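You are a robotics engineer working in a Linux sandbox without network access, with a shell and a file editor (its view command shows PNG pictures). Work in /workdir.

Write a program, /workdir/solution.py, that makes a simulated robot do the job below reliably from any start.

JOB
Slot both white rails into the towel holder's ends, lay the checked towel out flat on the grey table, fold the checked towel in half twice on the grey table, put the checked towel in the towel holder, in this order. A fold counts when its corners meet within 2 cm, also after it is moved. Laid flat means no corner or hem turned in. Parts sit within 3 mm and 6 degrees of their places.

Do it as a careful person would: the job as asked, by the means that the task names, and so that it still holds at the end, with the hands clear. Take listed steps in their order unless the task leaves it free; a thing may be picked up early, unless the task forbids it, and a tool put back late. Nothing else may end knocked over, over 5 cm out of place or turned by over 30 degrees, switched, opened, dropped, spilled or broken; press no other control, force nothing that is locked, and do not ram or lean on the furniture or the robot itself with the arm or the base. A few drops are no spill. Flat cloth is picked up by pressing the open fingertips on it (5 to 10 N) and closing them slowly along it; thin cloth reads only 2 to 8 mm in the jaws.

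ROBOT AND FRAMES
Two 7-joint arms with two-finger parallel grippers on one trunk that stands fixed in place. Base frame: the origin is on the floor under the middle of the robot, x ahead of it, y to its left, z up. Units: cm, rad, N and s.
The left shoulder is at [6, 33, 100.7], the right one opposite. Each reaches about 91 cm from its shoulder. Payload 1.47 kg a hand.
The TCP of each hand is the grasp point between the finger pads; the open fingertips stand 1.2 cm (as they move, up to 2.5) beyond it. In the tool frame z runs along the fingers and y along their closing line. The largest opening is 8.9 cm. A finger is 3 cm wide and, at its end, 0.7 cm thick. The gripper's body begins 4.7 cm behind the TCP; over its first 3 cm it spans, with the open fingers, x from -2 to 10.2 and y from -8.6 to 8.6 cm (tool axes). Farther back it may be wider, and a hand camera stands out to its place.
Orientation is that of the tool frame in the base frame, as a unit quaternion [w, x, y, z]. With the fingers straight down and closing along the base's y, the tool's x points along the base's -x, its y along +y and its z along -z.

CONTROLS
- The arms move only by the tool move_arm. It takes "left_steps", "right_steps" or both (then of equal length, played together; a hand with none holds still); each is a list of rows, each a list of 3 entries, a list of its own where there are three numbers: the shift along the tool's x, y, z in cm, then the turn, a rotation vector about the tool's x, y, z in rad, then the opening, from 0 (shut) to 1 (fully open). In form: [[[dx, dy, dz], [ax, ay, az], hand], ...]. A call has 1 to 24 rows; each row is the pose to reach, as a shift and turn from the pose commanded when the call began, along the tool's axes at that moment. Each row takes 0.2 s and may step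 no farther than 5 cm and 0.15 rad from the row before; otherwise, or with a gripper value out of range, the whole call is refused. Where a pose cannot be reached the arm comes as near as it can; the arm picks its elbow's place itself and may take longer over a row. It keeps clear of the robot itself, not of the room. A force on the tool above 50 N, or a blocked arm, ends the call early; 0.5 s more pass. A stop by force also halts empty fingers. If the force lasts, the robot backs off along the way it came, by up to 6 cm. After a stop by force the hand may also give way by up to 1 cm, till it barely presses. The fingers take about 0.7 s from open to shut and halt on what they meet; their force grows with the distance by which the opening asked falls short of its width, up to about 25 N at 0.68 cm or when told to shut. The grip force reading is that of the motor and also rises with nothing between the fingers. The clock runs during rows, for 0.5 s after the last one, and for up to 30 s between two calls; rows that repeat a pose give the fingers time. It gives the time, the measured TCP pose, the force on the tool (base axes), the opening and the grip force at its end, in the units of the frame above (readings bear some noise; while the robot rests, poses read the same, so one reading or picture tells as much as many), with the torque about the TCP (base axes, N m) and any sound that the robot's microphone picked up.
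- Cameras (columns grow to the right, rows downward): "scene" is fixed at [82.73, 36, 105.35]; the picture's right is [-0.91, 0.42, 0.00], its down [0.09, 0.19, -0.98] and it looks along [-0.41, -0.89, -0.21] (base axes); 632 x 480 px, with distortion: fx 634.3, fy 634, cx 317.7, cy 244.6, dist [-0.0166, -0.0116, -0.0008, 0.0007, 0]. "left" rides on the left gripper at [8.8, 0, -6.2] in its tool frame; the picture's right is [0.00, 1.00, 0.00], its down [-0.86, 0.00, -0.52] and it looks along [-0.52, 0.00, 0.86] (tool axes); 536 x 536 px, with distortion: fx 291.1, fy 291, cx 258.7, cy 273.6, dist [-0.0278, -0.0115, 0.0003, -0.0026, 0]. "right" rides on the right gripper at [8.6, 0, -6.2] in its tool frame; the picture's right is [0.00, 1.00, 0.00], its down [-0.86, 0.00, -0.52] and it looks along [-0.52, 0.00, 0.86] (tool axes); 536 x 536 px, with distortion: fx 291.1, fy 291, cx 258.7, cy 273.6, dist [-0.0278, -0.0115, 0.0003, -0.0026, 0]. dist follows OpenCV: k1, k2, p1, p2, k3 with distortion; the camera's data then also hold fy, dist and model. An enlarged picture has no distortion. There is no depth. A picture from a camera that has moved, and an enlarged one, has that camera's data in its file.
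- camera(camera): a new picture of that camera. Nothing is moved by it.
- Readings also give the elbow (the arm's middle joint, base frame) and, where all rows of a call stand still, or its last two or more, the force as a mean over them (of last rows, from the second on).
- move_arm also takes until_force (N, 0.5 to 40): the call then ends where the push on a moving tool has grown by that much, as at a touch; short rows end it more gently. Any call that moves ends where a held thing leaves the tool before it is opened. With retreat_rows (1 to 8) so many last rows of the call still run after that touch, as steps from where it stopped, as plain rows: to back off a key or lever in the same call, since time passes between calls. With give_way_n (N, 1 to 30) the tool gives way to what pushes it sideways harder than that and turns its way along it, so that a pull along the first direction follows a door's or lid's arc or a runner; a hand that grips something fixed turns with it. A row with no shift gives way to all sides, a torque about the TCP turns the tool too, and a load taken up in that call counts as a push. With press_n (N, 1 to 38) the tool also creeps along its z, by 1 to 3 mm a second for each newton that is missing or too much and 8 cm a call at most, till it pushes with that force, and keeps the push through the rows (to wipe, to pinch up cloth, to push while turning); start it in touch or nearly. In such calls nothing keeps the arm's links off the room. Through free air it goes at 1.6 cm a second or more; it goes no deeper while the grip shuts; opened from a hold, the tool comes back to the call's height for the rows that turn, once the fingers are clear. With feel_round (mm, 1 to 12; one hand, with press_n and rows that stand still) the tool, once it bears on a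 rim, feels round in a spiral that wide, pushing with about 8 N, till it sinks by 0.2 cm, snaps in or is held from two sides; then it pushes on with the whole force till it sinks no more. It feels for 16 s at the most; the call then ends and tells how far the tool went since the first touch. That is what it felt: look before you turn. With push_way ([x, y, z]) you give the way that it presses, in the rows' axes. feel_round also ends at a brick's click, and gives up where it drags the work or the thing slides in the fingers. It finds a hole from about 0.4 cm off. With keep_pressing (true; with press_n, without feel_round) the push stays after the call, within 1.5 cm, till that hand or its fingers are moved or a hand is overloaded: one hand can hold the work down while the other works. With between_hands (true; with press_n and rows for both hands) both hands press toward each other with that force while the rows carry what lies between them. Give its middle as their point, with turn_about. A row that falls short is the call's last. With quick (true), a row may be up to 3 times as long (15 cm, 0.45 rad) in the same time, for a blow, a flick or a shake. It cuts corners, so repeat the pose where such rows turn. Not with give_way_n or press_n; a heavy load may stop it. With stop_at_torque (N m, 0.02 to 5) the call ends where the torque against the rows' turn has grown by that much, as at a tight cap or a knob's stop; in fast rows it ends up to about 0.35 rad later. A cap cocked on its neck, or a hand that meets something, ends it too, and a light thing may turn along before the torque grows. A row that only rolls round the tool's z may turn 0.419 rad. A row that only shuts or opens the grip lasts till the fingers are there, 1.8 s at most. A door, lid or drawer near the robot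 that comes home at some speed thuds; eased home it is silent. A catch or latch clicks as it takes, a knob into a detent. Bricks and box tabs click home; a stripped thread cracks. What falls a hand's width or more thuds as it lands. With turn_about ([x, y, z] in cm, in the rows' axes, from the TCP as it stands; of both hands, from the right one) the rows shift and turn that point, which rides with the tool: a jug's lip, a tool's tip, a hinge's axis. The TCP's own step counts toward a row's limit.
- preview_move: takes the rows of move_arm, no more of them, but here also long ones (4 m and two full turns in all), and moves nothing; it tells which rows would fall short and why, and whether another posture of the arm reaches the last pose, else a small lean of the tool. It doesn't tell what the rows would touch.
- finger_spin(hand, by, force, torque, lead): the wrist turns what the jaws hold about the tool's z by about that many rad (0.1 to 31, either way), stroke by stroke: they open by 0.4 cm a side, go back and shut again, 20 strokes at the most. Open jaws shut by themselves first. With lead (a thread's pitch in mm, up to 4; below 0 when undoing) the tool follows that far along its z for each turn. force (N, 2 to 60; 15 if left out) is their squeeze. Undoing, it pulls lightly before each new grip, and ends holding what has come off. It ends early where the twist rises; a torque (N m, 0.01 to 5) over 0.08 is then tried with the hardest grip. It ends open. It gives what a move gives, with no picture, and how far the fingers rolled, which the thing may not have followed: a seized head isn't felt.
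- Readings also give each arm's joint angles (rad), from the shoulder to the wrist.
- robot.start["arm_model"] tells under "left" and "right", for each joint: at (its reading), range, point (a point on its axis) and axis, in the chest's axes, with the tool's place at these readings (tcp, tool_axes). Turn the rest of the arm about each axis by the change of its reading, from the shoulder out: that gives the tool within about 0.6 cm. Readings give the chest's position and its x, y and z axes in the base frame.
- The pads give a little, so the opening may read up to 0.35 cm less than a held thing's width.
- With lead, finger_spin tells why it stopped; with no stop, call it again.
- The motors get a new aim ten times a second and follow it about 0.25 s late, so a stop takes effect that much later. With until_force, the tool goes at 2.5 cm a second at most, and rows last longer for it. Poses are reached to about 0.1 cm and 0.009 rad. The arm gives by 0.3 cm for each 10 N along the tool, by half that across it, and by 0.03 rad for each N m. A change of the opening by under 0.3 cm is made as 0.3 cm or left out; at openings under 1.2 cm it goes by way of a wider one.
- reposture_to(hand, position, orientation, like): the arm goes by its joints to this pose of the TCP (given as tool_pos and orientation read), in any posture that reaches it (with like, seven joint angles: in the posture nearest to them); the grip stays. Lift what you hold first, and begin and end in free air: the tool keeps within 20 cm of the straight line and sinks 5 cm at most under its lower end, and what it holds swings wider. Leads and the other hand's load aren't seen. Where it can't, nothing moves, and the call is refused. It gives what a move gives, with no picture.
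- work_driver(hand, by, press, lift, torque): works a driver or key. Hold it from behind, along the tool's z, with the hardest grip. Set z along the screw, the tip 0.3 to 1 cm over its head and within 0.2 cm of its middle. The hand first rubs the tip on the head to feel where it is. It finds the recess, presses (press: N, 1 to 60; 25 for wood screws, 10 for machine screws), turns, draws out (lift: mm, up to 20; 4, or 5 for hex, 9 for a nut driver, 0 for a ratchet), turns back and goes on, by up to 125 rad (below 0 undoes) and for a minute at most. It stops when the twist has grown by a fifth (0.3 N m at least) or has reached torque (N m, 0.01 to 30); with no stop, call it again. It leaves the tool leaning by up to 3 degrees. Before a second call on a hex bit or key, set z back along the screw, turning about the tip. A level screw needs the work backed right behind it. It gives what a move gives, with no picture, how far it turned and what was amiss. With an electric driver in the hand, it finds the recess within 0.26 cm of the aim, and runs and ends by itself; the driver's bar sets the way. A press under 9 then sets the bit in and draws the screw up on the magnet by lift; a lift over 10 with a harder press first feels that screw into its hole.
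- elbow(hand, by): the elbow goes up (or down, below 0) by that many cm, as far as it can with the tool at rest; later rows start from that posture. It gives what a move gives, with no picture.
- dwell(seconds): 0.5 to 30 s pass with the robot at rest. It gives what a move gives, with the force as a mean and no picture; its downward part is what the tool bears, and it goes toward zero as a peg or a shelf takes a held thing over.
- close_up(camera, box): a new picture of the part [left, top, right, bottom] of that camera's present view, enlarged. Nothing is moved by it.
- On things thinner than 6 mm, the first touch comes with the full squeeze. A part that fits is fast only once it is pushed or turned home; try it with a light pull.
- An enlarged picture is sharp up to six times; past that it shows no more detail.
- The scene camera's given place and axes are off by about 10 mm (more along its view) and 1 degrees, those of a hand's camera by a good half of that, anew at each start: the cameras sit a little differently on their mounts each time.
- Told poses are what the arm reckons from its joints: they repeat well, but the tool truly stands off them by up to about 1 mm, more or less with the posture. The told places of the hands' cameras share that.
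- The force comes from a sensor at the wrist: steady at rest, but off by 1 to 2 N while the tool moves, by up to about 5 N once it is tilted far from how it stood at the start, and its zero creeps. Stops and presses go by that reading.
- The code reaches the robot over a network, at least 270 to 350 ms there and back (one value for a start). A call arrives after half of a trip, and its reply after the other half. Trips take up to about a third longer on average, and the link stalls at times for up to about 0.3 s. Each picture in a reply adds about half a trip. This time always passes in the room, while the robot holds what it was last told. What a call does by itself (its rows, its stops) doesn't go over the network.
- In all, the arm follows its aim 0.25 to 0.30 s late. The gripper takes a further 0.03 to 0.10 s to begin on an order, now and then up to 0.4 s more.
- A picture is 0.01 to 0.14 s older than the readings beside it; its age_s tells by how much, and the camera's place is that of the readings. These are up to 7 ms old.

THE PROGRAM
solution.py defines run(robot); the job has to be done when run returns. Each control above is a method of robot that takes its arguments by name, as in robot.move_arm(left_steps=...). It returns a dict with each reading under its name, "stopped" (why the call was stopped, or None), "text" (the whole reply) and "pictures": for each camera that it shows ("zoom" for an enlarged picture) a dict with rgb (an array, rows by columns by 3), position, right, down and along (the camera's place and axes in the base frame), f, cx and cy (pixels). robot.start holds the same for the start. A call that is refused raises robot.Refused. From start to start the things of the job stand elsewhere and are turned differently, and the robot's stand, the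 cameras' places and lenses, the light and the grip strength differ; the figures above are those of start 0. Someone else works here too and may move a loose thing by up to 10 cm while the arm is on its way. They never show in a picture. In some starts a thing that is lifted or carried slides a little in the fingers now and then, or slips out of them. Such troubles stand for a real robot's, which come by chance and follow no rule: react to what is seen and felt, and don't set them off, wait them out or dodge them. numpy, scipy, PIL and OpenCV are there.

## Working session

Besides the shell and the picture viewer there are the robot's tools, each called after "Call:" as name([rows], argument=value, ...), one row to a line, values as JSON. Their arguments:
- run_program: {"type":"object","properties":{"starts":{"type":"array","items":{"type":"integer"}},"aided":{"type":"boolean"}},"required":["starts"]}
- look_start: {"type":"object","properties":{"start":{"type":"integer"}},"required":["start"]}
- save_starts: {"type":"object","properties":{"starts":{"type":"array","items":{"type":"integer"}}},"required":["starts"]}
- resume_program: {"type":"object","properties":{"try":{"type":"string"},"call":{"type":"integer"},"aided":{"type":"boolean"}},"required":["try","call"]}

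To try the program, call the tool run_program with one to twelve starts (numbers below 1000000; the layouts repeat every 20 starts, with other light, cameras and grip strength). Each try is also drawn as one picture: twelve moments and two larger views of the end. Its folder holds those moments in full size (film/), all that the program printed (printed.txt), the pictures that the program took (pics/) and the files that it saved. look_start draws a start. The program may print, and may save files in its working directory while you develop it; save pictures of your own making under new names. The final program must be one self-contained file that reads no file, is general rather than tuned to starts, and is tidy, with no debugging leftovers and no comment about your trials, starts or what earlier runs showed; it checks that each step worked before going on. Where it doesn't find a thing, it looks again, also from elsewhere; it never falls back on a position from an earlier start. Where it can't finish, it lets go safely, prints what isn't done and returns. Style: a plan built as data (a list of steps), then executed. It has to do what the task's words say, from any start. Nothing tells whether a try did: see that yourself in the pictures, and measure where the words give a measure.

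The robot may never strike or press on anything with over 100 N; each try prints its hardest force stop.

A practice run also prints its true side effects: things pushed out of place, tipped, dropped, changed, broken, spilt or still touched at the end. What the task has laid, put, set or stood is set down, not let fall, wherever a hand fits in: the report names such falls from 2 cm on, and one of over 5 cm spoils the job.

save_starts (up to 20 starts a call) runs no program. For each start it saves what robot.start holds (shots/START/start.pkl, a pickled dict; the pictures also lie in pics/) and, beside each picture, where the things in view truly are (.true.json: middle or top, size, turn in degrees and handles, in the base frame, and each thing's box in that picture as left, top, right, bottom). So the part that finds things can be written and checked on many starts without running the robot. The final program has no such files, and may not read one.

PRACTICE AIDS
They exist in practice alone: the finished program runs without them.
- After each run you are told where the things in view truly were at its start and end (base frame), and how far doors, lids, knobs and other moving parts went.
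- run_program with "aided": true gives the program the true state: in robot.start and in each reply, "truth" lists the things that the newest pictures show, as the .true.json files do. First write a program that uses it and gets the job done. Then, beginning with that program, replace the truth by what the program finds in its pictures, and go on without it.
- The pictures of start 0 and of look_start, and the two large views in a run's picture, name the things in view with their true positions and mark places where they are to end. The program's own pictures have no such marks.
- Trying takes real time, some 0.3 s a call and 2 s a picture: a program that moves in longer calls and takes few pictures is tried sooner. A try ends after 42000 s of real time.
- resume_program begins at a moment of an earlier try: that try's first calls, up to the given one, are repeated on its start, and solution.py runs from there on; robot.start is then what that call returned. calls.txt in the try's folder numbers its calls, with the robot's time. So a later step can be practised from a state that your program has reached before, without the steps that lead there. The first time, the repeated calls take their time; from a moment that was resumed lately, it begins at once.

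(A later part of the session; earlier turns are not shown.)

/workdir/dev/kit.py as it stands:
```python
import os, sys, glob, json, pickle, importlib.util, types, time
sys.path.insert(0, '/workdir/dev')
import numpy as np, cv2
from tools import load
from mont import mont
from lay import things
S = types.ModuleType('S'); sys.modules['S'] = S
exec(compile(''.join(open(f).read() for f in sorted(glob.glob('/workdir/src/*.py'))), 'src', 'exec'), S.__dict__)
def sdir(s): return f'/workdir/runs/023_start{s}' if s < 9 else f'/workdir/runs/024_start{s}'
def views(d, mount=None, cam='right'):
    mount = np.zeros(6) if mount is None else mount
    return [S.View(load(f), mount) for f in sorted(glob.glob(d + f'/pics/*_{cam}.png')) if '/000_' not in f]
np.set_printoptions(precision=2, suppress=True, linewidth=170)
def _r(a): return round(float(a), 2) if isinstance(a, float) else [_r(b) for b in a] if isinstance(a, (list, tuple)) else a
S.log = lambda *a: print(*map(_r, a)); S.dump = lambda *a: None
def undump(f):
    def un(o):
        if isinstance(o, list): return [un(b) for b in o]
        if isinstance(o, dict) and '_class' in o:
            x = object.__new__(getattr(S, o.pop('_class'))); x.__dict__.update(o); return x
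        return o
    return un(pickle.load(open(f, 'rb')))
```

```bash
cd /workdir; cat src/40_rails.py; cat dev/mock.py | head -80
```

```text
# ---------------------------------------------------------------- slotting the rails

ENTRY_TILT = 0.047
ENTRY_SWINGS = (0.0, 0.009, -0.009)
CARRY_CLEARANCE, FINGER_ROOM = 2.0, 4.4
SIGHTING = {"height": 0.8, "short": 0.4, "inward": 3.8}
END_PLAY = (HOLDER_SIZE[1] - 2 * BOARD - RAIL_SIZE[0]) / 2
SEARCH_SPOTS = [(50, -48), (50, -15), (45, -70), (70, -40), (50, 10)]
HANDOVER_SPOT, HANDOVER_ROLL = np.array([44.0, -4.0, 94.0]), -0.62


def rail_held(point, turn=(0, 0, 0)):
    """A rail in the axes of a hand that grips this point of it, turned so from straight onto its top edge."""
    tool = Rotation.from_euler("zyx", turn).as_matrix() @ np.diag([1.0, -1.0, -1.0])
    return replace(rail_at((0, 0), 0), centre=-np.asarray(point, float) @ tool, axes=tool.T, play=IN_JAWS)


BY_FACES = rail_held([3, 0, 1.1])
BY_EDGES = rail_held([3, -1.65, 0], (0, 0, PI / 2))
BY_FAR_END = rail_held([-8, 0, 1.3], (PI, -0.5, 0))


def hand_for(held, rail, back=0.0, gap=None):
    """The hand's pose that has the rail as held, or so far back from that."""
    axes = rail.axes @ held.axes.T
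    return replace(Aim.of(rail.centre - axes @ (held.centre + [0, 0, back]), axes), gap=gap)


class HolderWork:
    """Keeps track of the holder and slots its rails, with the right hand."""

    def __init__(self, arms, eye):
        self.arms, self.eye = arms, eye
        self.holder = self.overview = self.held = None
        self.loose, self.filled = [], []

    def search(self):
        for spot in SEARCH_SPOTS:
            self.holder = spot_holder(self.eye.look(spot, 55), spot)
            if self.holder:
                return
        raise Trouble("the towel holder is not in sight")

    def view_from_above(self):
        """A picture with the holder in its middle; the holder's rough pose is taken from it."""
        for _ in range(4):
            if self.holder is None:
                self.search()
            before = self.holder
            view = self.eye.look(before.centre, 38, closing_yaw("right", before.centre, heading(before.angle)))
            self.holder = spot_holder(view, before.centre)
            if self.holder:
                self.holder = holder_at(self.holder.centre, nearest_turn(self.holder.angle, before.angle))
                if np.linalg.norm(self.holder.centre - before.centre) < 5:
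                    return view
        raise Trouble("the towel holder could not be brought into view")

    def calibrate(self):
        """Finds how the camera really sits on its mount, from pictures of the holder taken all round."""
        views = [self.view_from_above()]
        bodies = [self.holder] + spot_rails(views[0], self.holder)
        centre = self.holder.centre[:2]
        for turn, distance, aside in ((-PI / 2, 30, 0), (-0.3, 42, 11), (0.3, 42, -11), (PI / 2, 24, 0)):
            yaw = easy_yaw("right", centre) + turn
            views.append(self.eye.look(centre + aside * left_of(heading(yaw)), distance, yaw))
        bodies, mount, shares = fit_bodies(views, bodies, np.zeros(6), True, (20, 12, 6, 3, 2, 2))
        log("calibrated", mount, shares, bodies[0].centre, math.degrees(bodies[0].angle))
        if shares[0] < 0.55 or max(abs(mount) / MOUNT_SPREAD) > 4:
            raise Trouble("the pictures of the towel holder do not agree")
        self.eye.mount, self.holder = mount, bodies[0]

    def inspect(self):
        """Looks where the holder is, whether the rails pushed home are still there, and where loose ones are."""
        self.overview = self.view_from_above()
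        self.holder, share = locate_holder(self.overview, self.holder)
        if share < 0.4:
            raise Trouble("the towel holder's outline could not be made out")
        self.filled = [end for end in self.filled if is_seated(self.overview, self.holder, end)]
        self.loose = spot_rails(self.overview, self.holder, self.filled)
        log("inspect", share, self.holder.centre, self.filled, [self.holder.to_local(b.centre) for b in self.loose])

    def choose_way(self):
        """Which slot the first loose rail goes to, the wall that the camera is to be over, and the yaw to grip with.

        The turn on the way is to pass by the other rail, and the wrist is to stay well within its range.
        """
        rail, ways = self.loose[0], []
        for end, half_turns, side in itertools.product({1, -1} - set(self.filled), (0, 1), (1, -1)):
            spot = self.holder.to_world([end * (SLOT_OFFSET - SIGHTING["inward"]), 0, 0])
            yaw = nearest_turn(rail.angle + half_turns * PI, easy_yaw("right", rail.centre), 2 * PI)
            turn = nearest_turn(self.holder.angle + side * PI / 2 - yaw, 0, 2 * PI)
            swept = at_height([spot[:2] + along * heading(yaw + share * turn)
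                               for along in range(-10, 11) for share in np.linspace(0, 1, 10)], TABLE_Z)
            crosses = any((abs(other.to_local(swept)[:, :2]) < RAIL_SIZE[:2] / 2 + 0.3).all(1).any()
                          for other in self.loose[1:])
            strain = max(abs(yaw - easy_yaw("right", rail.centre)), abs(yaw + turn - easy_yaw("right", spot)))
            ways.append((strain + 10 * (strain > 2.45) + 2 * crosses + 0.2 * abs(turn), end, side, yaw))
        return min(ways)[1:]

    def examine_rail(self, yaw):
        """The first loose rail's full pose, from pictures of both its sides; its x points against the yaw."""
        rough = rail_at(self.loose[0].centre, yaw + PI)
        views = [self.overview] + [self.eye.look(rough.centre[:2] + aside * left_of(heading(yaw)), 30, yaw)
                                   for aside in (13, -13)]
        slotted = [replace(rail_in_slot(self.holder, end), play=FIXED) for end in self.filled]
        dump("examine", (views, rough, self.loose[1:] + slotted + [self.holder]))
        rail, share = locate_rail(views, rough, self.loose[1:] + slotted + [self.holder])
        if share < 0.5:
            raise Trouble("the rail could not be made out")
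        return rail

    def grip(self, hand, held, rail, width):
        """Comes onto the rail from 4.5 cm away and shuts the jaws on it."""
        arms = self.arms
        arms.go({hand: hand_for(held, rail, 4.5, width + 2.6)})
        if not arms.go({hand: hand_for(held, rail)}, until_force=6):
            raise Trouble("the fingers met something on their way to the rail")
        arms.go({hand: arms.shifted(hand, 0, gap=0)})
        if abs(arms.width(hand) - width) > 0.35:
            raise Trouble("the rail is not in the jaws")
        arms.holding = {hand}

    def draw_from_wall(self, rail, inward):
        """Presses the shut fingertips on a rail, and slides it so far toward the holder's middle."""
        arms, yaw = self.arms, closing_yaw("right", rail.centre, inward)
        top = rail.to_world(BOX_CORNERS * RAIL_SIZE)[:, 2].max()
        arms.go({"right": fingertips_at("right", at_height(rail.centre, RIM_Z + 3), yaw, 0.0)}, rest=1)
        arms.go({"right": fingertips_at("right", at_height(rail.centre, top - 0.3), yaw, 0.0)}, until_force=3)
        pos, axes = arms.pos("right"), arms.axes("right")
        arms.play([{"right": (pos + share * inward, axes, 0.0)} for share in [0, 0, 0, *np.linspace(0, 1, 12)]], press_n=5)
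        arms.go({"right": arms.shifted("right", np.array([0, 0, 5]))})

    def pick_rail(self, yaw):
        """Takes up the first loose rail by its faces, with one end under the camera."""
        rail = self.examine_rail(yaw)
        upright = rail.axes[2, 2] > 0.7
        self.held, width = (BY_FACES, RAIL_SIZE[1]) if upright else (BY_EDGES, RAIL_SIZE[2])
        _, aside, height = self.holder.to_local(hand_for(self.held, rail).pos)
        if width / 2 + FINGER_ROOM > HOLDER_SIZE[1] / 2 - abs(aside) > 0 and height < HOLDER_SIZE[2]:
            self.draw_from_wall(rail, (math.copysign(3.6, aside) - aside) * self.holder.axes[:, 1])
            raise Trouble("the rail lay too near the holder's wall")
        self.arms.go({"right": hand_for(self.held, rail, 10, FULL_GAP)}, rest=1)
        bodies = [replace(rail, play=ON_TABLE if upright else FALLEN)] + self.loose[1:] + [self.holder]
        bodies, _, shares = fit_bodies([self.eye.snap()], bodies, self.eye.mount)
        log("near", shares, rail.to_local(bodies[0].centre), self.holder.to_local(bodies[-1].centre))
        if shares[0] < 0.4 or np.linalg.norm(bodies[0].centre - rail.centre) > 1.2:
            raise Trouble("the rail is no longer where it was")
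        self.grip("right", self.held, rail, width)
        self.lift_clear()
        if not upright:
            self.turn_upright()

    def turn_upright(self):
        """Passes a rail that is held by its edges to the left hand, and takes it back by its faces."""
        arms = self.arms
        level = replace(BY_FACES, centre=HANDOVER_SPOT, axes=level_axes(-PI / 2))
        rolled = level.moved([0, 0, 0, HANDOVER_ROLL, 0, 0])
        arms.go({"right": replace(arms.here("right"), pos=at_height(arms.pos("right"), HANDOVER_SPOT[2]))},
                {"right": hand_for(BY_EDGES, rolled), "left": hand_for(BY_FAR_END, rolled, 14)}, step=3)
        self.grip("left", BY_FAR_END, rolled, RAIL_SIZE[1])
        arms.go({"right": hand_for(BY_EDGES, rolled, gap=7)}, {"right": hand_for(BY_EDGES, rolled, 9)})
        arms.go({"right": hand_for(BY_FACES, level, 12), "left": hand_for(BY_FAR_END, level)})
        self.grip("right", BY_FACES, level, RAIL_SIZE[1])
        self.held = BY_FACES
        arms.go({"left": hand_for(BY_FAR_END, level, gap=4)}, {"left": hand_for(BY_FAR_END, level, 9)},
                {"left": PARKED["left"]})

    def rail_in_hand(self):
        axes = self.arms.axes("right")
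        return replace(self.held, centre=self.arms.pos("right") + axes @ self.held.centre, axes=axes @ self.held.axes)

    def lift_clear(self):
        """Lifts the rail straight up till it is clear of the holder's rim."""
        lowest = self.rail_in_hand().to_world(BOX_CORNERS * RAIL_SIZE)[:, 2].min()
        rise = np.array([0, 0, max(0.0, RIM_Z + CARRY_CLEARANCE - lowest)])
        self.arms.go({"right": self.arms.shifted("right", rise)}, step=1.2)

    def over_slot(self, slot, height, short=0.0, tilt=0.0, inward=0.0, swing=0.0):
        """The move that has the rail's end under the camera so high above the rim and so far short of home.

        slot names the holder's end and the wall that the camera is over. tilt raises the rail's other end and
        swing moves it aside.
        """
        end, side = slot
        axes = self.holder.axes @ level_axes(swing - side * PI / 2) @ Rotation.from_euler("y", tilt).as_matrix()
        corner = self.holder.to_world([end * (SLOT_OFFSET - inward), side * (short - RAIL_SIZE[0] / 2),
                                       HOLDER_SIZE[2] + height])
        rail = replace(self.held, centre=corner - axes @ (RAIL_SIZE * [0.5, 0, -0.5]), axes=axes)
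        return {"right": hand_for(self.held, rail)}

    def carry(self, slot):
        """Brings the rail along the holder, and then turns it across, beside its slot."""
        spot = self.holder.to_world([slot[0] * (SLOT_OFFSET - SIGHTING["inward"]), 0, 0])
        lengthwise = self.holder.axes[:, 0] * self.holder.axes[:, 0].dot(spot - self.rail_in_hand().centre)
        self.arms.go({"right": self.arms.shifted("right", lengthwise)},
                     self.over_slot(slot, **dict(SIGHTING, height=CARRY_CLEARANCE)), step=2)

    def measure(self):
        """Sees in one picture how the rail sits in the jaws and where the holder is; gives how far the rail slid."""
        if self.arms.width("right") < RAIL_SIZE[1] / 2:
            raise Slipped("the rail has left the jaws")
        expected, holder = self.rail_in_hand(), replace(self.holder, play=CLOSE_BY)
        (rail, holder), _, shares = fit_bodies([self.eye.snap()], [expected, holder], self.eye.mount,
                                               reaches=(40, 20, 10, 5, 2, 2))
        log("held", shares, expected.to_local(rail.centre), np.degrees(Rotation.from_matrix(expected.axes.T @ rail.axes).as_rotvec()), self.holder.to_local(holder.centre))
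        if min(shares) < 0.4:
            raise Trouble("the rail and its slot could not be made out")
        axes, ends = self.arms.axes("right"), RAIL_SIZE * [[0.5, 0, 0], [-0.5, 0, 0]]
        self.holder = holder
        self.held = replace(rail, centre=(rail.centre - self.arms.pos("right")) @ axes, axes=axes.T @ rail.axes)
        if self.held.to_local([[1.5, 0, 2.5], [-1.5, 0, 2.5]])[:, 2].min() < -RAIL_SIZE[2] / 2 - 0.1:
            raise Trouble("the rail sits too deep in the jaws")
        return np.linalg.norm(rail.to_world(ends) - expected.to_world(ends), axis=1).max()

    def sight(self, slot):
        """Holds the rail just over the rim beside its slot till it is seen to sit still in the jaws."""
        for _ in range(4):
            self.arms.go(self.over_slot(slot, **SIGHTING), step=1.5, rest=2)
            if self.measure() < 0.7:
                return
            self.lift_clear()
        raise Trouble("the rail keeps sliding in the jaws")

    def push_home(self, slot, swing):
        """Dips one end of the rail into its slot, sets it against the wall, levels it and lowers it.

        Tells whether it went all the way down.
        """
        arms = self.arms

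        def pose(*arguments):
            return self.over_slot(slot, *arguments, swing=swing)

        arms.go(pose(0.45, 0.3, ENTRY_TILT), step=1, rest=1)
        arms.go(pose(0.45, 0.3, ENTRY_TILT), rest=1)
        levelled = pose(-1.1, -END_PLAY / 2)
        arms.go(pose(-0.65, 0.3, ENTRY_TILT), pose(-0.65, -END_PLAY / 2, ENTRY_TILT), levelled,
                step=0.15, until_force=5)
        log("in", swing, arms.pos("right") - levelled["right"].pos, arms.force("right"), arms.readings["right_torque"])
        if arms.pos("right")[2] < levelled["right"].pos[2] + 0.5:
            arms.go(pose(-1.5), pose(FLOOR_Z - RIM_Z - 0.8), step=0.3, until_force=7)
        log("home", arms.pos("right") - pose(FLOOR_Z - RIM_Z)["right"].pos, arms.force("right"))
        return arms.pos("right")[2] < pose(FLOOR_Z - RIM_Z)["right"].pos[2] + 0.45

    def stand_back(self):
        """Stands the held rail lengthwise in the holder, away from the other loose one."""
        aside = sum(-math.copysign(4.0, self.holder.to_local(other.centre)[1]) for other in self.loose[1:])
        angle = nearest_turn(self.holder.angle, easy_yaw("right", self.holder.centre) + PI)
        spot = self.holder.to_world([0, aside, 0])
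        self.lift_clear()
        self.arms.go({"right": hand_for(self.held, rail_at(spot, angle, RIM_Z + CARRY_CLEARANCE))}, step=2)
        self.arms.go({"right": hand_for(self.held, rail_at(spot, angle, FLOOR_Z - 1))}, step=0.4, until_force=6)

    def insert(self, slot):
        """Tries the rail in its slot, each time measured afresh and swung a little differently."""
        self.carry(slot)
        for swing in ENTRY_SWINGS:
            self.sight(slot)
            if self.push_home(slot, swing):
                return
            self.lift_clear()
        raise Trouble("the rail does not go into its slot")

    def slot_rail(self):
        """Slots a loose rail; if it will not go in, it is stood back in the holder."""
        arms = self.arms
        if not self.loose:
            raise Trouble("no loose rail is in sight")
        end, side, yaw = self.choose_way()
        try:
            self.pick_rail(yaw)
            self.insert((end, side))
            self.filled.append(end)
        except Trouble as trouble:
            if arms.holding == {"right"} and not isinstance(trouble, Slipped):
                self.stand_back()
            raise
        finally:
            arms.holding.clear()
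            arms.go({"right": arms.shifted("right", 0, gap=arms.width("right") + 2.6)},
                    {"right": arms.shifted("right", np.array([0, 0, 10]))})

    def fill(self, count):
        """Slots another rail, unless so many are in already."""
        if len(self.filled) < count:
            self.slot_rail()
            self.inspect()
        self.require(count)

    def require(self, count):
        if len(self.filled) < count:
            raise Trouble("a rail is not seen in its slot")

    def confirm(self):
        """Looks afresh where the holder is and that both rails are in."""
        self.inspect()
        self.require(2)


"""Kinematics-only dry run of the towel steps: python3 mock.py RUN..."""
from kit import *
from scipy.spatial.transform import Rotation as R
from dataclasses import replace
import math
S.truth=lambda *a:None; S.keep=lambda *a:None
V='-v' in sys.argv
if not V: S.log=lambda *a:None
class Robot:
    class Refused(Exception): pass
    def __init__(s):
        s.p={'left':np.array([28.,38,108]),'right':np.array([21.,-66,108])}; s.a={h:S.orientation(math.pi) for h in s.p}; s.w={h:8.89 for h in s.p}; s.t=0; s.span=50; s.notes=[]
        s.start=s.reply()
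    def reply(s,stopped=None):
        r=dict(t=s.t,stopped=stopped,text='')
        for h in s.p:
            x,y,z,w=R.from_matrix(s.a[h]).as_quat(); aim=S.Aim.of(s.p[h],s.a[h])
            roll=S.nearest_turn(aim.yaw-S.easy_yaw(h,s.p[h]),0,2*math.pi)*(1 if h=='left' else -1)
            r.update({h+'_tool_pos':s.p[h].tolist(),h+'_orientation':[w,x,y,z],h+'_gripper_width':max(s.w[h],.5),h+'_wrist_force':[0,0,0],h+'_joint angles':[0]*6+[roll]})
        return r
    def move_arm(s,quick=False,**k):
        p0={h:s.p[h].copy() for h in s.p}; a0=dict(s.a); n=max(len(k.get(h+'_steps',[])) for h in s.p); assert n<=24
        for i in range(n):
            for h in s.p:
                if h+'_steps' not in k: continue
                d,r,g=k[h+'_steps'][i]; p=p0[h]+a0[h]@d; a=a0[h]@R.from_rotvec(r).as_matrix(); m=3 if quick else 1
                assert np.linalg.norm(p-s.p[h])<=5*m and R.from_matrix(a.T@s.a[h]).magnitude()<=.15*m,('row',i,h,p-s.p[h],R.from_matrix(a.T@s.a[h]).magnitude())
                s.p[h],s.a[h],s.w[h]=p,a,g*8.89
                if S.stretch(h,p,a)>64.9: s.notes.append(f'{h} stretched {p.round()}')
                tw=abs(S.nearest_turn(S.Aim.of(p,a).yaw-S.easy_yaw(h,p),0,2*math.pi))
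                if tw>2.5: s.notes.append(f'{h} twist {tw:.1f}')
            s.t+=.2
            if k.get('until_force')==4 and 'left_steps' in k and np.linalg.norm(s.p['left']-s.p['right'])>s.span: return s.reply('force')
        s.t+=.9
        return s.reply()
    def dwell(s,seconds): s.t+=seconds; return s.reply()
    def preview_move(s,**k): return {'every row is in reach':1}
    def reposture_to(s,**k): return s.reply()
class Fake:
    def __init__(s,spot,l,w): s.spot=spot; s.c=S.rectangle(spot.centre,spot.angle,l,w); s.centre=spot.centre; s.l=l
    def quadrangle(s): return s.c,0
    def hem_toward(s,way): return s.spot.moved(s.l/2)
    def gap_to(s,p): return 0
def un(o):
    if isinstance(o,list): return [un(b) for b in o]
    if isinstance(o,dict) and '_class' in o:
        x=object.__new__(getattr(S,o['_class'])); x.__dict__.update({k:un(v) for k,v in o.items() if k!='_class'}); return x
    return o
def corner(p,a): return S.Corner(p,np.array([S.heading(a-math.pi/4),S.heading(a+math.pi/4)]),.3)
PLOTS=[]
for run in [a for a in sys.argv[1:] if a[0]!='-']:
    st=pickle.load(open(sorted(glob.glob(f'/workdir/runs/{run}/state_*'))[-1],'rb'))
    if st[2]['table'] is None: continue
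    rb=Robot(); arms=S.Arms(rb); eye=S.Eye(arms); work=S.HolderWork(arms,eye); sp=S.Spreader(arms,eye); fo=S.Folder(arms,sp); so=S.Stower(arms,fo,work)
    work.holder=sp.holder=un(st[1]['holder']); sp.table=un(st[2]['table']); sp.lane=lane=next(sp.table.spots(*S.LANE))
    print(run,'lane',lane.centre,round(math.degrees(lane.angle)),'edge',sp.table.edge)
    def do(name,f):
        t=rb.t; f()
        if rb.notes or V: print('  ',name,round(rb.t-t),sorted(set(rb.notes))[:3]); rb.notes.clear()
    do('corner',lambda:sp.pinch_corner('left',lambda:[corner(lane.at(5,8),-2.5)],''))
    sp.glance=lambda p,h:types.SimpleNamespace(tip_toward=lambda w:corner(p-[0,3],1.2),corners=lambda:[corner(p+[-2,5],3.1)])
    do('diagonal',sp.take_diagonal)
    old=sp.lay_flaps
    def lf(s): old(s); rb.span=26
    sp.lay_flaps=lf
    do('hem',sp.take_hem); do('back',sp.lay_back)
    do('drag',lambda:sp.drag(lane.moved(15),12.5,-8))
    do('relay',lambda:sp.relay(Fake(lane.moved(sp.farthest(12.5,73)-29),46.5,33.2))); do('smooth',lambda:sp.drag(S.Spot(sp.where,lane.angle).moved(22),14,max(4,-lane.locate(sp.where)[0]))); print('   lies at',np.round(lane.locate(sp.where),1),end='')
    sp.cloth=Fake(S.Spot(sp.where,lane.angle),46.5,33.2); arms.go(S.PARKED)
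    do('pinch1',fo.pinch_single); do('fold1',lambda:fo.fold(S.FIRST_FOLD)); print('  L1',fo.packet.centre,round(math.degrees(fo.packet.angle))-90,end='')
    sp.cloth=Fake(fo.packet,33.2,23.2); arms.go(S.PARKED)
    do('pinch2',fo.pinch_double); do('fold2',lambda:fo.fold(S.SECOND_FOLD)); print('  L2',fo.packet.centre,round(math.degrees(fo.packet.angle))-90)
    sp.cloth=Fake(fo.packet,23.2,16.6); arms.go(S.PARKED)
    fo.check_quarter=lambda:None; start=fo.packet; do('line',so.line_up); r=so.route; print('   route',round(math.degrees(r.home.angle)),round(r.bend,2),r.gate().centre,'cost',round(so.route_cost(r),1),'room',sp.table.room(S.packet_border(r.gate())).min()); do('scoop',so.scoop); do('tow',so.tow); PLOTS.append((run,work.holder,sp.table,lane,start,r)); arms.holding={'left'}; do('put',sp.put_down); do('park',lambda:S.park(arms))

import maps
ims=[]
for run,holder,table,lane,start,r in PLOTS:
    im=maps.base(int(run.split('start')[1])%20,table,holder)
    maps.poly(im,S.rectangle(lane.centre,lane.angle,47.5,33.3),(0,160,0)); maps.poly(im,S.packet_border(start),(255,0,255)); maps.poly(im,S.packet_border(r.gate()),(255,0,0))
```

```bash
cd /workdir; grep -h -i "out of reach" runs/078*/log.txt runs/078*/printed.txt | cut -c1-400 | head -20; echo; head -c 1500 runs/078_start230/calls.txt; echo; tail -40 runs/078_start230/log.txt | cut -c1-260
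```

```text
TROUBLE OutOfReach('left hand out of reach, approached as far as the arm can: row 1 (row 1: the arm would meet the other arm; short by 0.9 cm and 0.0 rad)')
TROUBLE OutOfReach('left hand out of reach, approached as far as the arm can: row 1 (row 1: the arm would meet the other arm; short by 0.8 cm and 0.0 rad)')
Could not fold it in half again: left hand out of reach, approached as far as the arm can: row 1 (row 1: the arm would meet the other arm; short by 0.9 cm and 0.0 rad).
Could not fold it in half again: left hand out of reach, approached as far as the arm can: row 1 (row 1: the arm would meet the other arm; short by 0.8 cm and 0.0 rad).

1 5.6 s move_arm
2 9.0 s move_arm
3 9.4 s camera
4 11.6 s move_arm
5 11.9 s camera
6 15.5 s move_arm
7 15.8 s camera
8 19.1 s move_arm
9 19.4 s camera
10 21.6 s move_arm
11 21.9 s camera
12 25.3 s move_arm
13 25.6 s camera
14 33.2 s move_arm
15 33.5 s camera
16 39.0 s move_arm
17 39.3 s camera
18 41.7 s move_arm
19 42.1 s camera
20 44.6 s move_arm
21 45.0 s camera
22 46.6 s move_arm
23 49.3 s move_arm
24 50.7 s move_arm
25 52.8 s move_arm
26 57.3 s move_arm
27 58.7 s move_arm
28 59.0 s camera
29 61.2 s move_arm
30 62.5 s move_arm
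31 66.8 s move_arm
32 70.5 s move_arm
33 72.4 s move_arm
34 74.8 s move_arm
35 75.1 s camera
36 80.9 s move_arm
37 81.2 s camera
38 83.6 s move_arm
39 83.9 s camera
40 86.6 s move_arm
41 86.9 s camera
42 88.4 s move_arm
43 91.1 s move_arm
44 92.6 s move_arm
45 94.7 s move_arm
46 99.2 s move_arm
47 100.7 s move_arm
48 101.0 s camera
49 103.2 s move_arm
50 104.5 s move_arm
51 108.7 s move_arm
52 112.5 s move_arm
53 115.4 s move_arm
54 118.4 s move_arm
55 118.7 s camera
56 123.7 s move_arm
57 124.1 s camera
58 126.3 s move_arm
59 126.6 s camera
60 129.0 s move_arm
61 130.8 s move_arm
62 131.1 s camera
63 135.3 s move_arm
64 139.7 s move_arm
65 144.0 s move_arm
66 156.8 s move_arm
67 162.3 s move_arm
68 167.2 s move_arm
69 169.0 s dwell
70 171.0 s move_arm
71 176.1 s move_arm
72 179.6 s move_arm
73 179.9 s camera
74 183.6 s move_arm
75 187.9 s move_arm
76 196.0 s move_arm
77 199.3 s move_arm
78 204.9 s move_arm
79 207.0 s move_arm
80 209.5 s move_arm
81 
   TRUTH [[13.3, -11.7, 5.2], [-9.8, 11.0, 3.6], [-12.9, 12.2, 6.7], [9.5, -11.5, 4.6]] [70.83  2.9 ] 0.09 102.0 pairs [ 3.9  4.5 32.4 32.7 35.5 29.7]
  moved 364.1 [['left', array([61.88, 14.87, 97.97]), 0.25], ['right', array([79.31, -9.13, 98.08]), 0.28]]
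   TRUTH [[12.7, -12.5, 2.5], [-9.2, 11.6, 0.7], [-12.4, 12.9, 3.7], [9.0, -12.0, 2.0]] [70.12  2.5 ] 0.09 99.4 pairs [ 3.8  4.6 32.6 32.9 35.7 29.8]
   TRUTH [[10.5, -14.6, 0.2], [-7.6, 13.3, 0.1], [-12.0, 13.6, 0.1], [9.2, -12.3, 0.1]] [59.42 -5.  ] 0.53 76.4 pairs [ 2.6  4.4 33.3 33.5 36.1 30.6]
STEP see that the first fold meets 373.8
cloth [ 50.68 -11.64] 829.65 [0.4, 0.4, 1.0, 2.4]
folded [35.18 24.32 33.61 23.43] 2.12 [35.88, 25.14] [ 70.43 -19.46  50.49   9.51  31.03  -5.07  50.8  -32.25]
   TRUTH [[10.5, -14.6, 0.2], [-7.6, 13.3, 0.1], [-12.0, 13.6, 0.1], [9.2, -12.3, 0.1]] [59.42 -5.  ] 0.53 75.6 pairs [ 2.6  4.4 33.3 33.5 36.1 30.6]
STEP pinch its new middle 381.5
crease [ 50.69 -11.82] -55.0 skew 4.68
pinch [['right', array([ 42.52, -17.46,  74.28]), 0.81, 7.4, array([0.  , 0.01])]]
  moved 397.7 [['right', array([ 42.66, -17.46,  78.  ]), 0.28]]
pinch [['left', array([59.1 , -6.09, 74.19]), 0.36, 6.7, array([-0.01, -0.  ])]]
   TRUTH [[10.2, -14.4, 0.2], [-7.1, 13.4, 0.1], [-12.4, 13.2, 0.1], [9.1, -12.2, 0.1]] [57.15 -7.45] 0.48 79.5 pairs [ 2.6  5.3 32.7 33.3 35.7 30.2]
pinch [['left', array([59.14, -6.16, 74.2 ]), 0.36, 7.0, array([-0.  , -0.01])]]
   TRUTH [[10.5, -13.4, 0.2], [-6.4, 12.3, 0.1], [-13.2, 12.7, 0.1], [9.2, -11.5, 0.1]] [57.12 -6.97] 0.47 79.5 pairs [ 2.3  6.8 30.8 33.  35.3 28.5]
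pinch [['left', array([59.09, -6.18, 74.19]), 0.59, 6.9, array([ 0.  , -0.01])]]
   TRUTH [[9.5, -11.3, 0.1], [-4.4, 9.6, 0.1], [-12.9, 11.4, 0.1], [7.9, -9.6, 0.1]] [58.02 -5.97] 0.44 79.5 pairs [ 2.3  8.7 25.1 29.6 31.9 22.8]
STEP fold it in half again 450.2
spot [56.   -9.43] 0.0 0.47 [8.25, 12.54, 2.0] [77. 71. 53. 44. 49.]
spot [56.   -9.43] -8.0 1.55 [9.62, 11.88, 2.24] [79. 69. 54. 43. 49.]
spot [54.   -7.43] -16.0 2.37 [10.44, 10.59, 2.06] [79. 65. 52. 42. 47.]
spot [ 56.   -13.43] 0.0 2.67 [12.02, 14.0, 5.59] [79. 71. 56. 43. 50.]
spot [52.   -8.43] 0.0 3.65 [8.73, 13.83, 2.5] [73. 68. 49. 41. 45.]
spot [ 59.   -11.43] 4.0 3.73 [8.5, 13.76, 2.69] [79. 75. 56. 47. 52.]
spot [53.   -6.43] -24.0 3.79 [10.92, 9.82, 1.8] [79. 62. 51. 41. 46.]
spot [ 59.   -11.43] -4.0 4.15 [9.66, 13.0, 2.69] [82. 73. 57. 46. 52.]
spot [52.   -7.43] -8.0 4.49 [9.18, 11.8, 1.8] [75. 66. 49. 40. 45.]
spot [ 55.   -13.43] -8.0 4.58 [13.66, 15.13, 6.32] [80. 68. 55. 41. 49.]
spot [53.   -7.43] 8.0 4.75 [6.18, 13.79, 1.8] [71. 71. 49. 43. 46.]
spot [ 55.   -11.43] -16.0 6.16 [13.76, 14.08, 5.39] [82. 66. 55. 41. 48.]
landing [56.   -9.43] 0.0 1.4
  moved 454.5 [['left', array([58.81, -6.04, 93.31]), 0.28], ['right', array([ 42.3 , -17.71,  93.99]), 0.28]]
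   TRUTH [[2.1, -0.5, 4.5], [-1.2, 3.2, 8.9], [-1.4, -2.3, 2.0], [0.4, -0.3, 5.6]] [57.67 -6.67] 0.1 96.7 pairs [2.  8.8 6.6 4.5 4.7 5.1]
  moved 460.6 [['left', array([78.1 ,  0.66, 94.81]), 0.28], ['right', array([ 77.97, -19.55,  94.62]), 0.28]]
   TRUTH [[1.0, 1.8, 7.7], [-1.7, 1.9, 9.3], [0.6, -3.0, 3.9], [0.1, -0.8, 7.7]] [80.3  -0.02] 0.11 96.4 pairs [2.8 7.6 3.1 4.4 6.1 3.6]
TROUBLE OutOfReach('left hand out of reach, approached as far as the arm can: row 1 (row 1: the arm would meet the other arm; short by 0.9 cm and 0.0 rad)')
  moved 476.0 [['left', array([ 36.92, -21.57, 131.72]), 0.28]]
  moved 485.2 [['left', array([ 25.06, -13.41, 130.39]), 0.25]]
  moved 492.9 [['left', array([ 72.05, -13.34,  77.14]), 0.25]]
```

```bash
cd /workdir; nproc
```

```text
2
```

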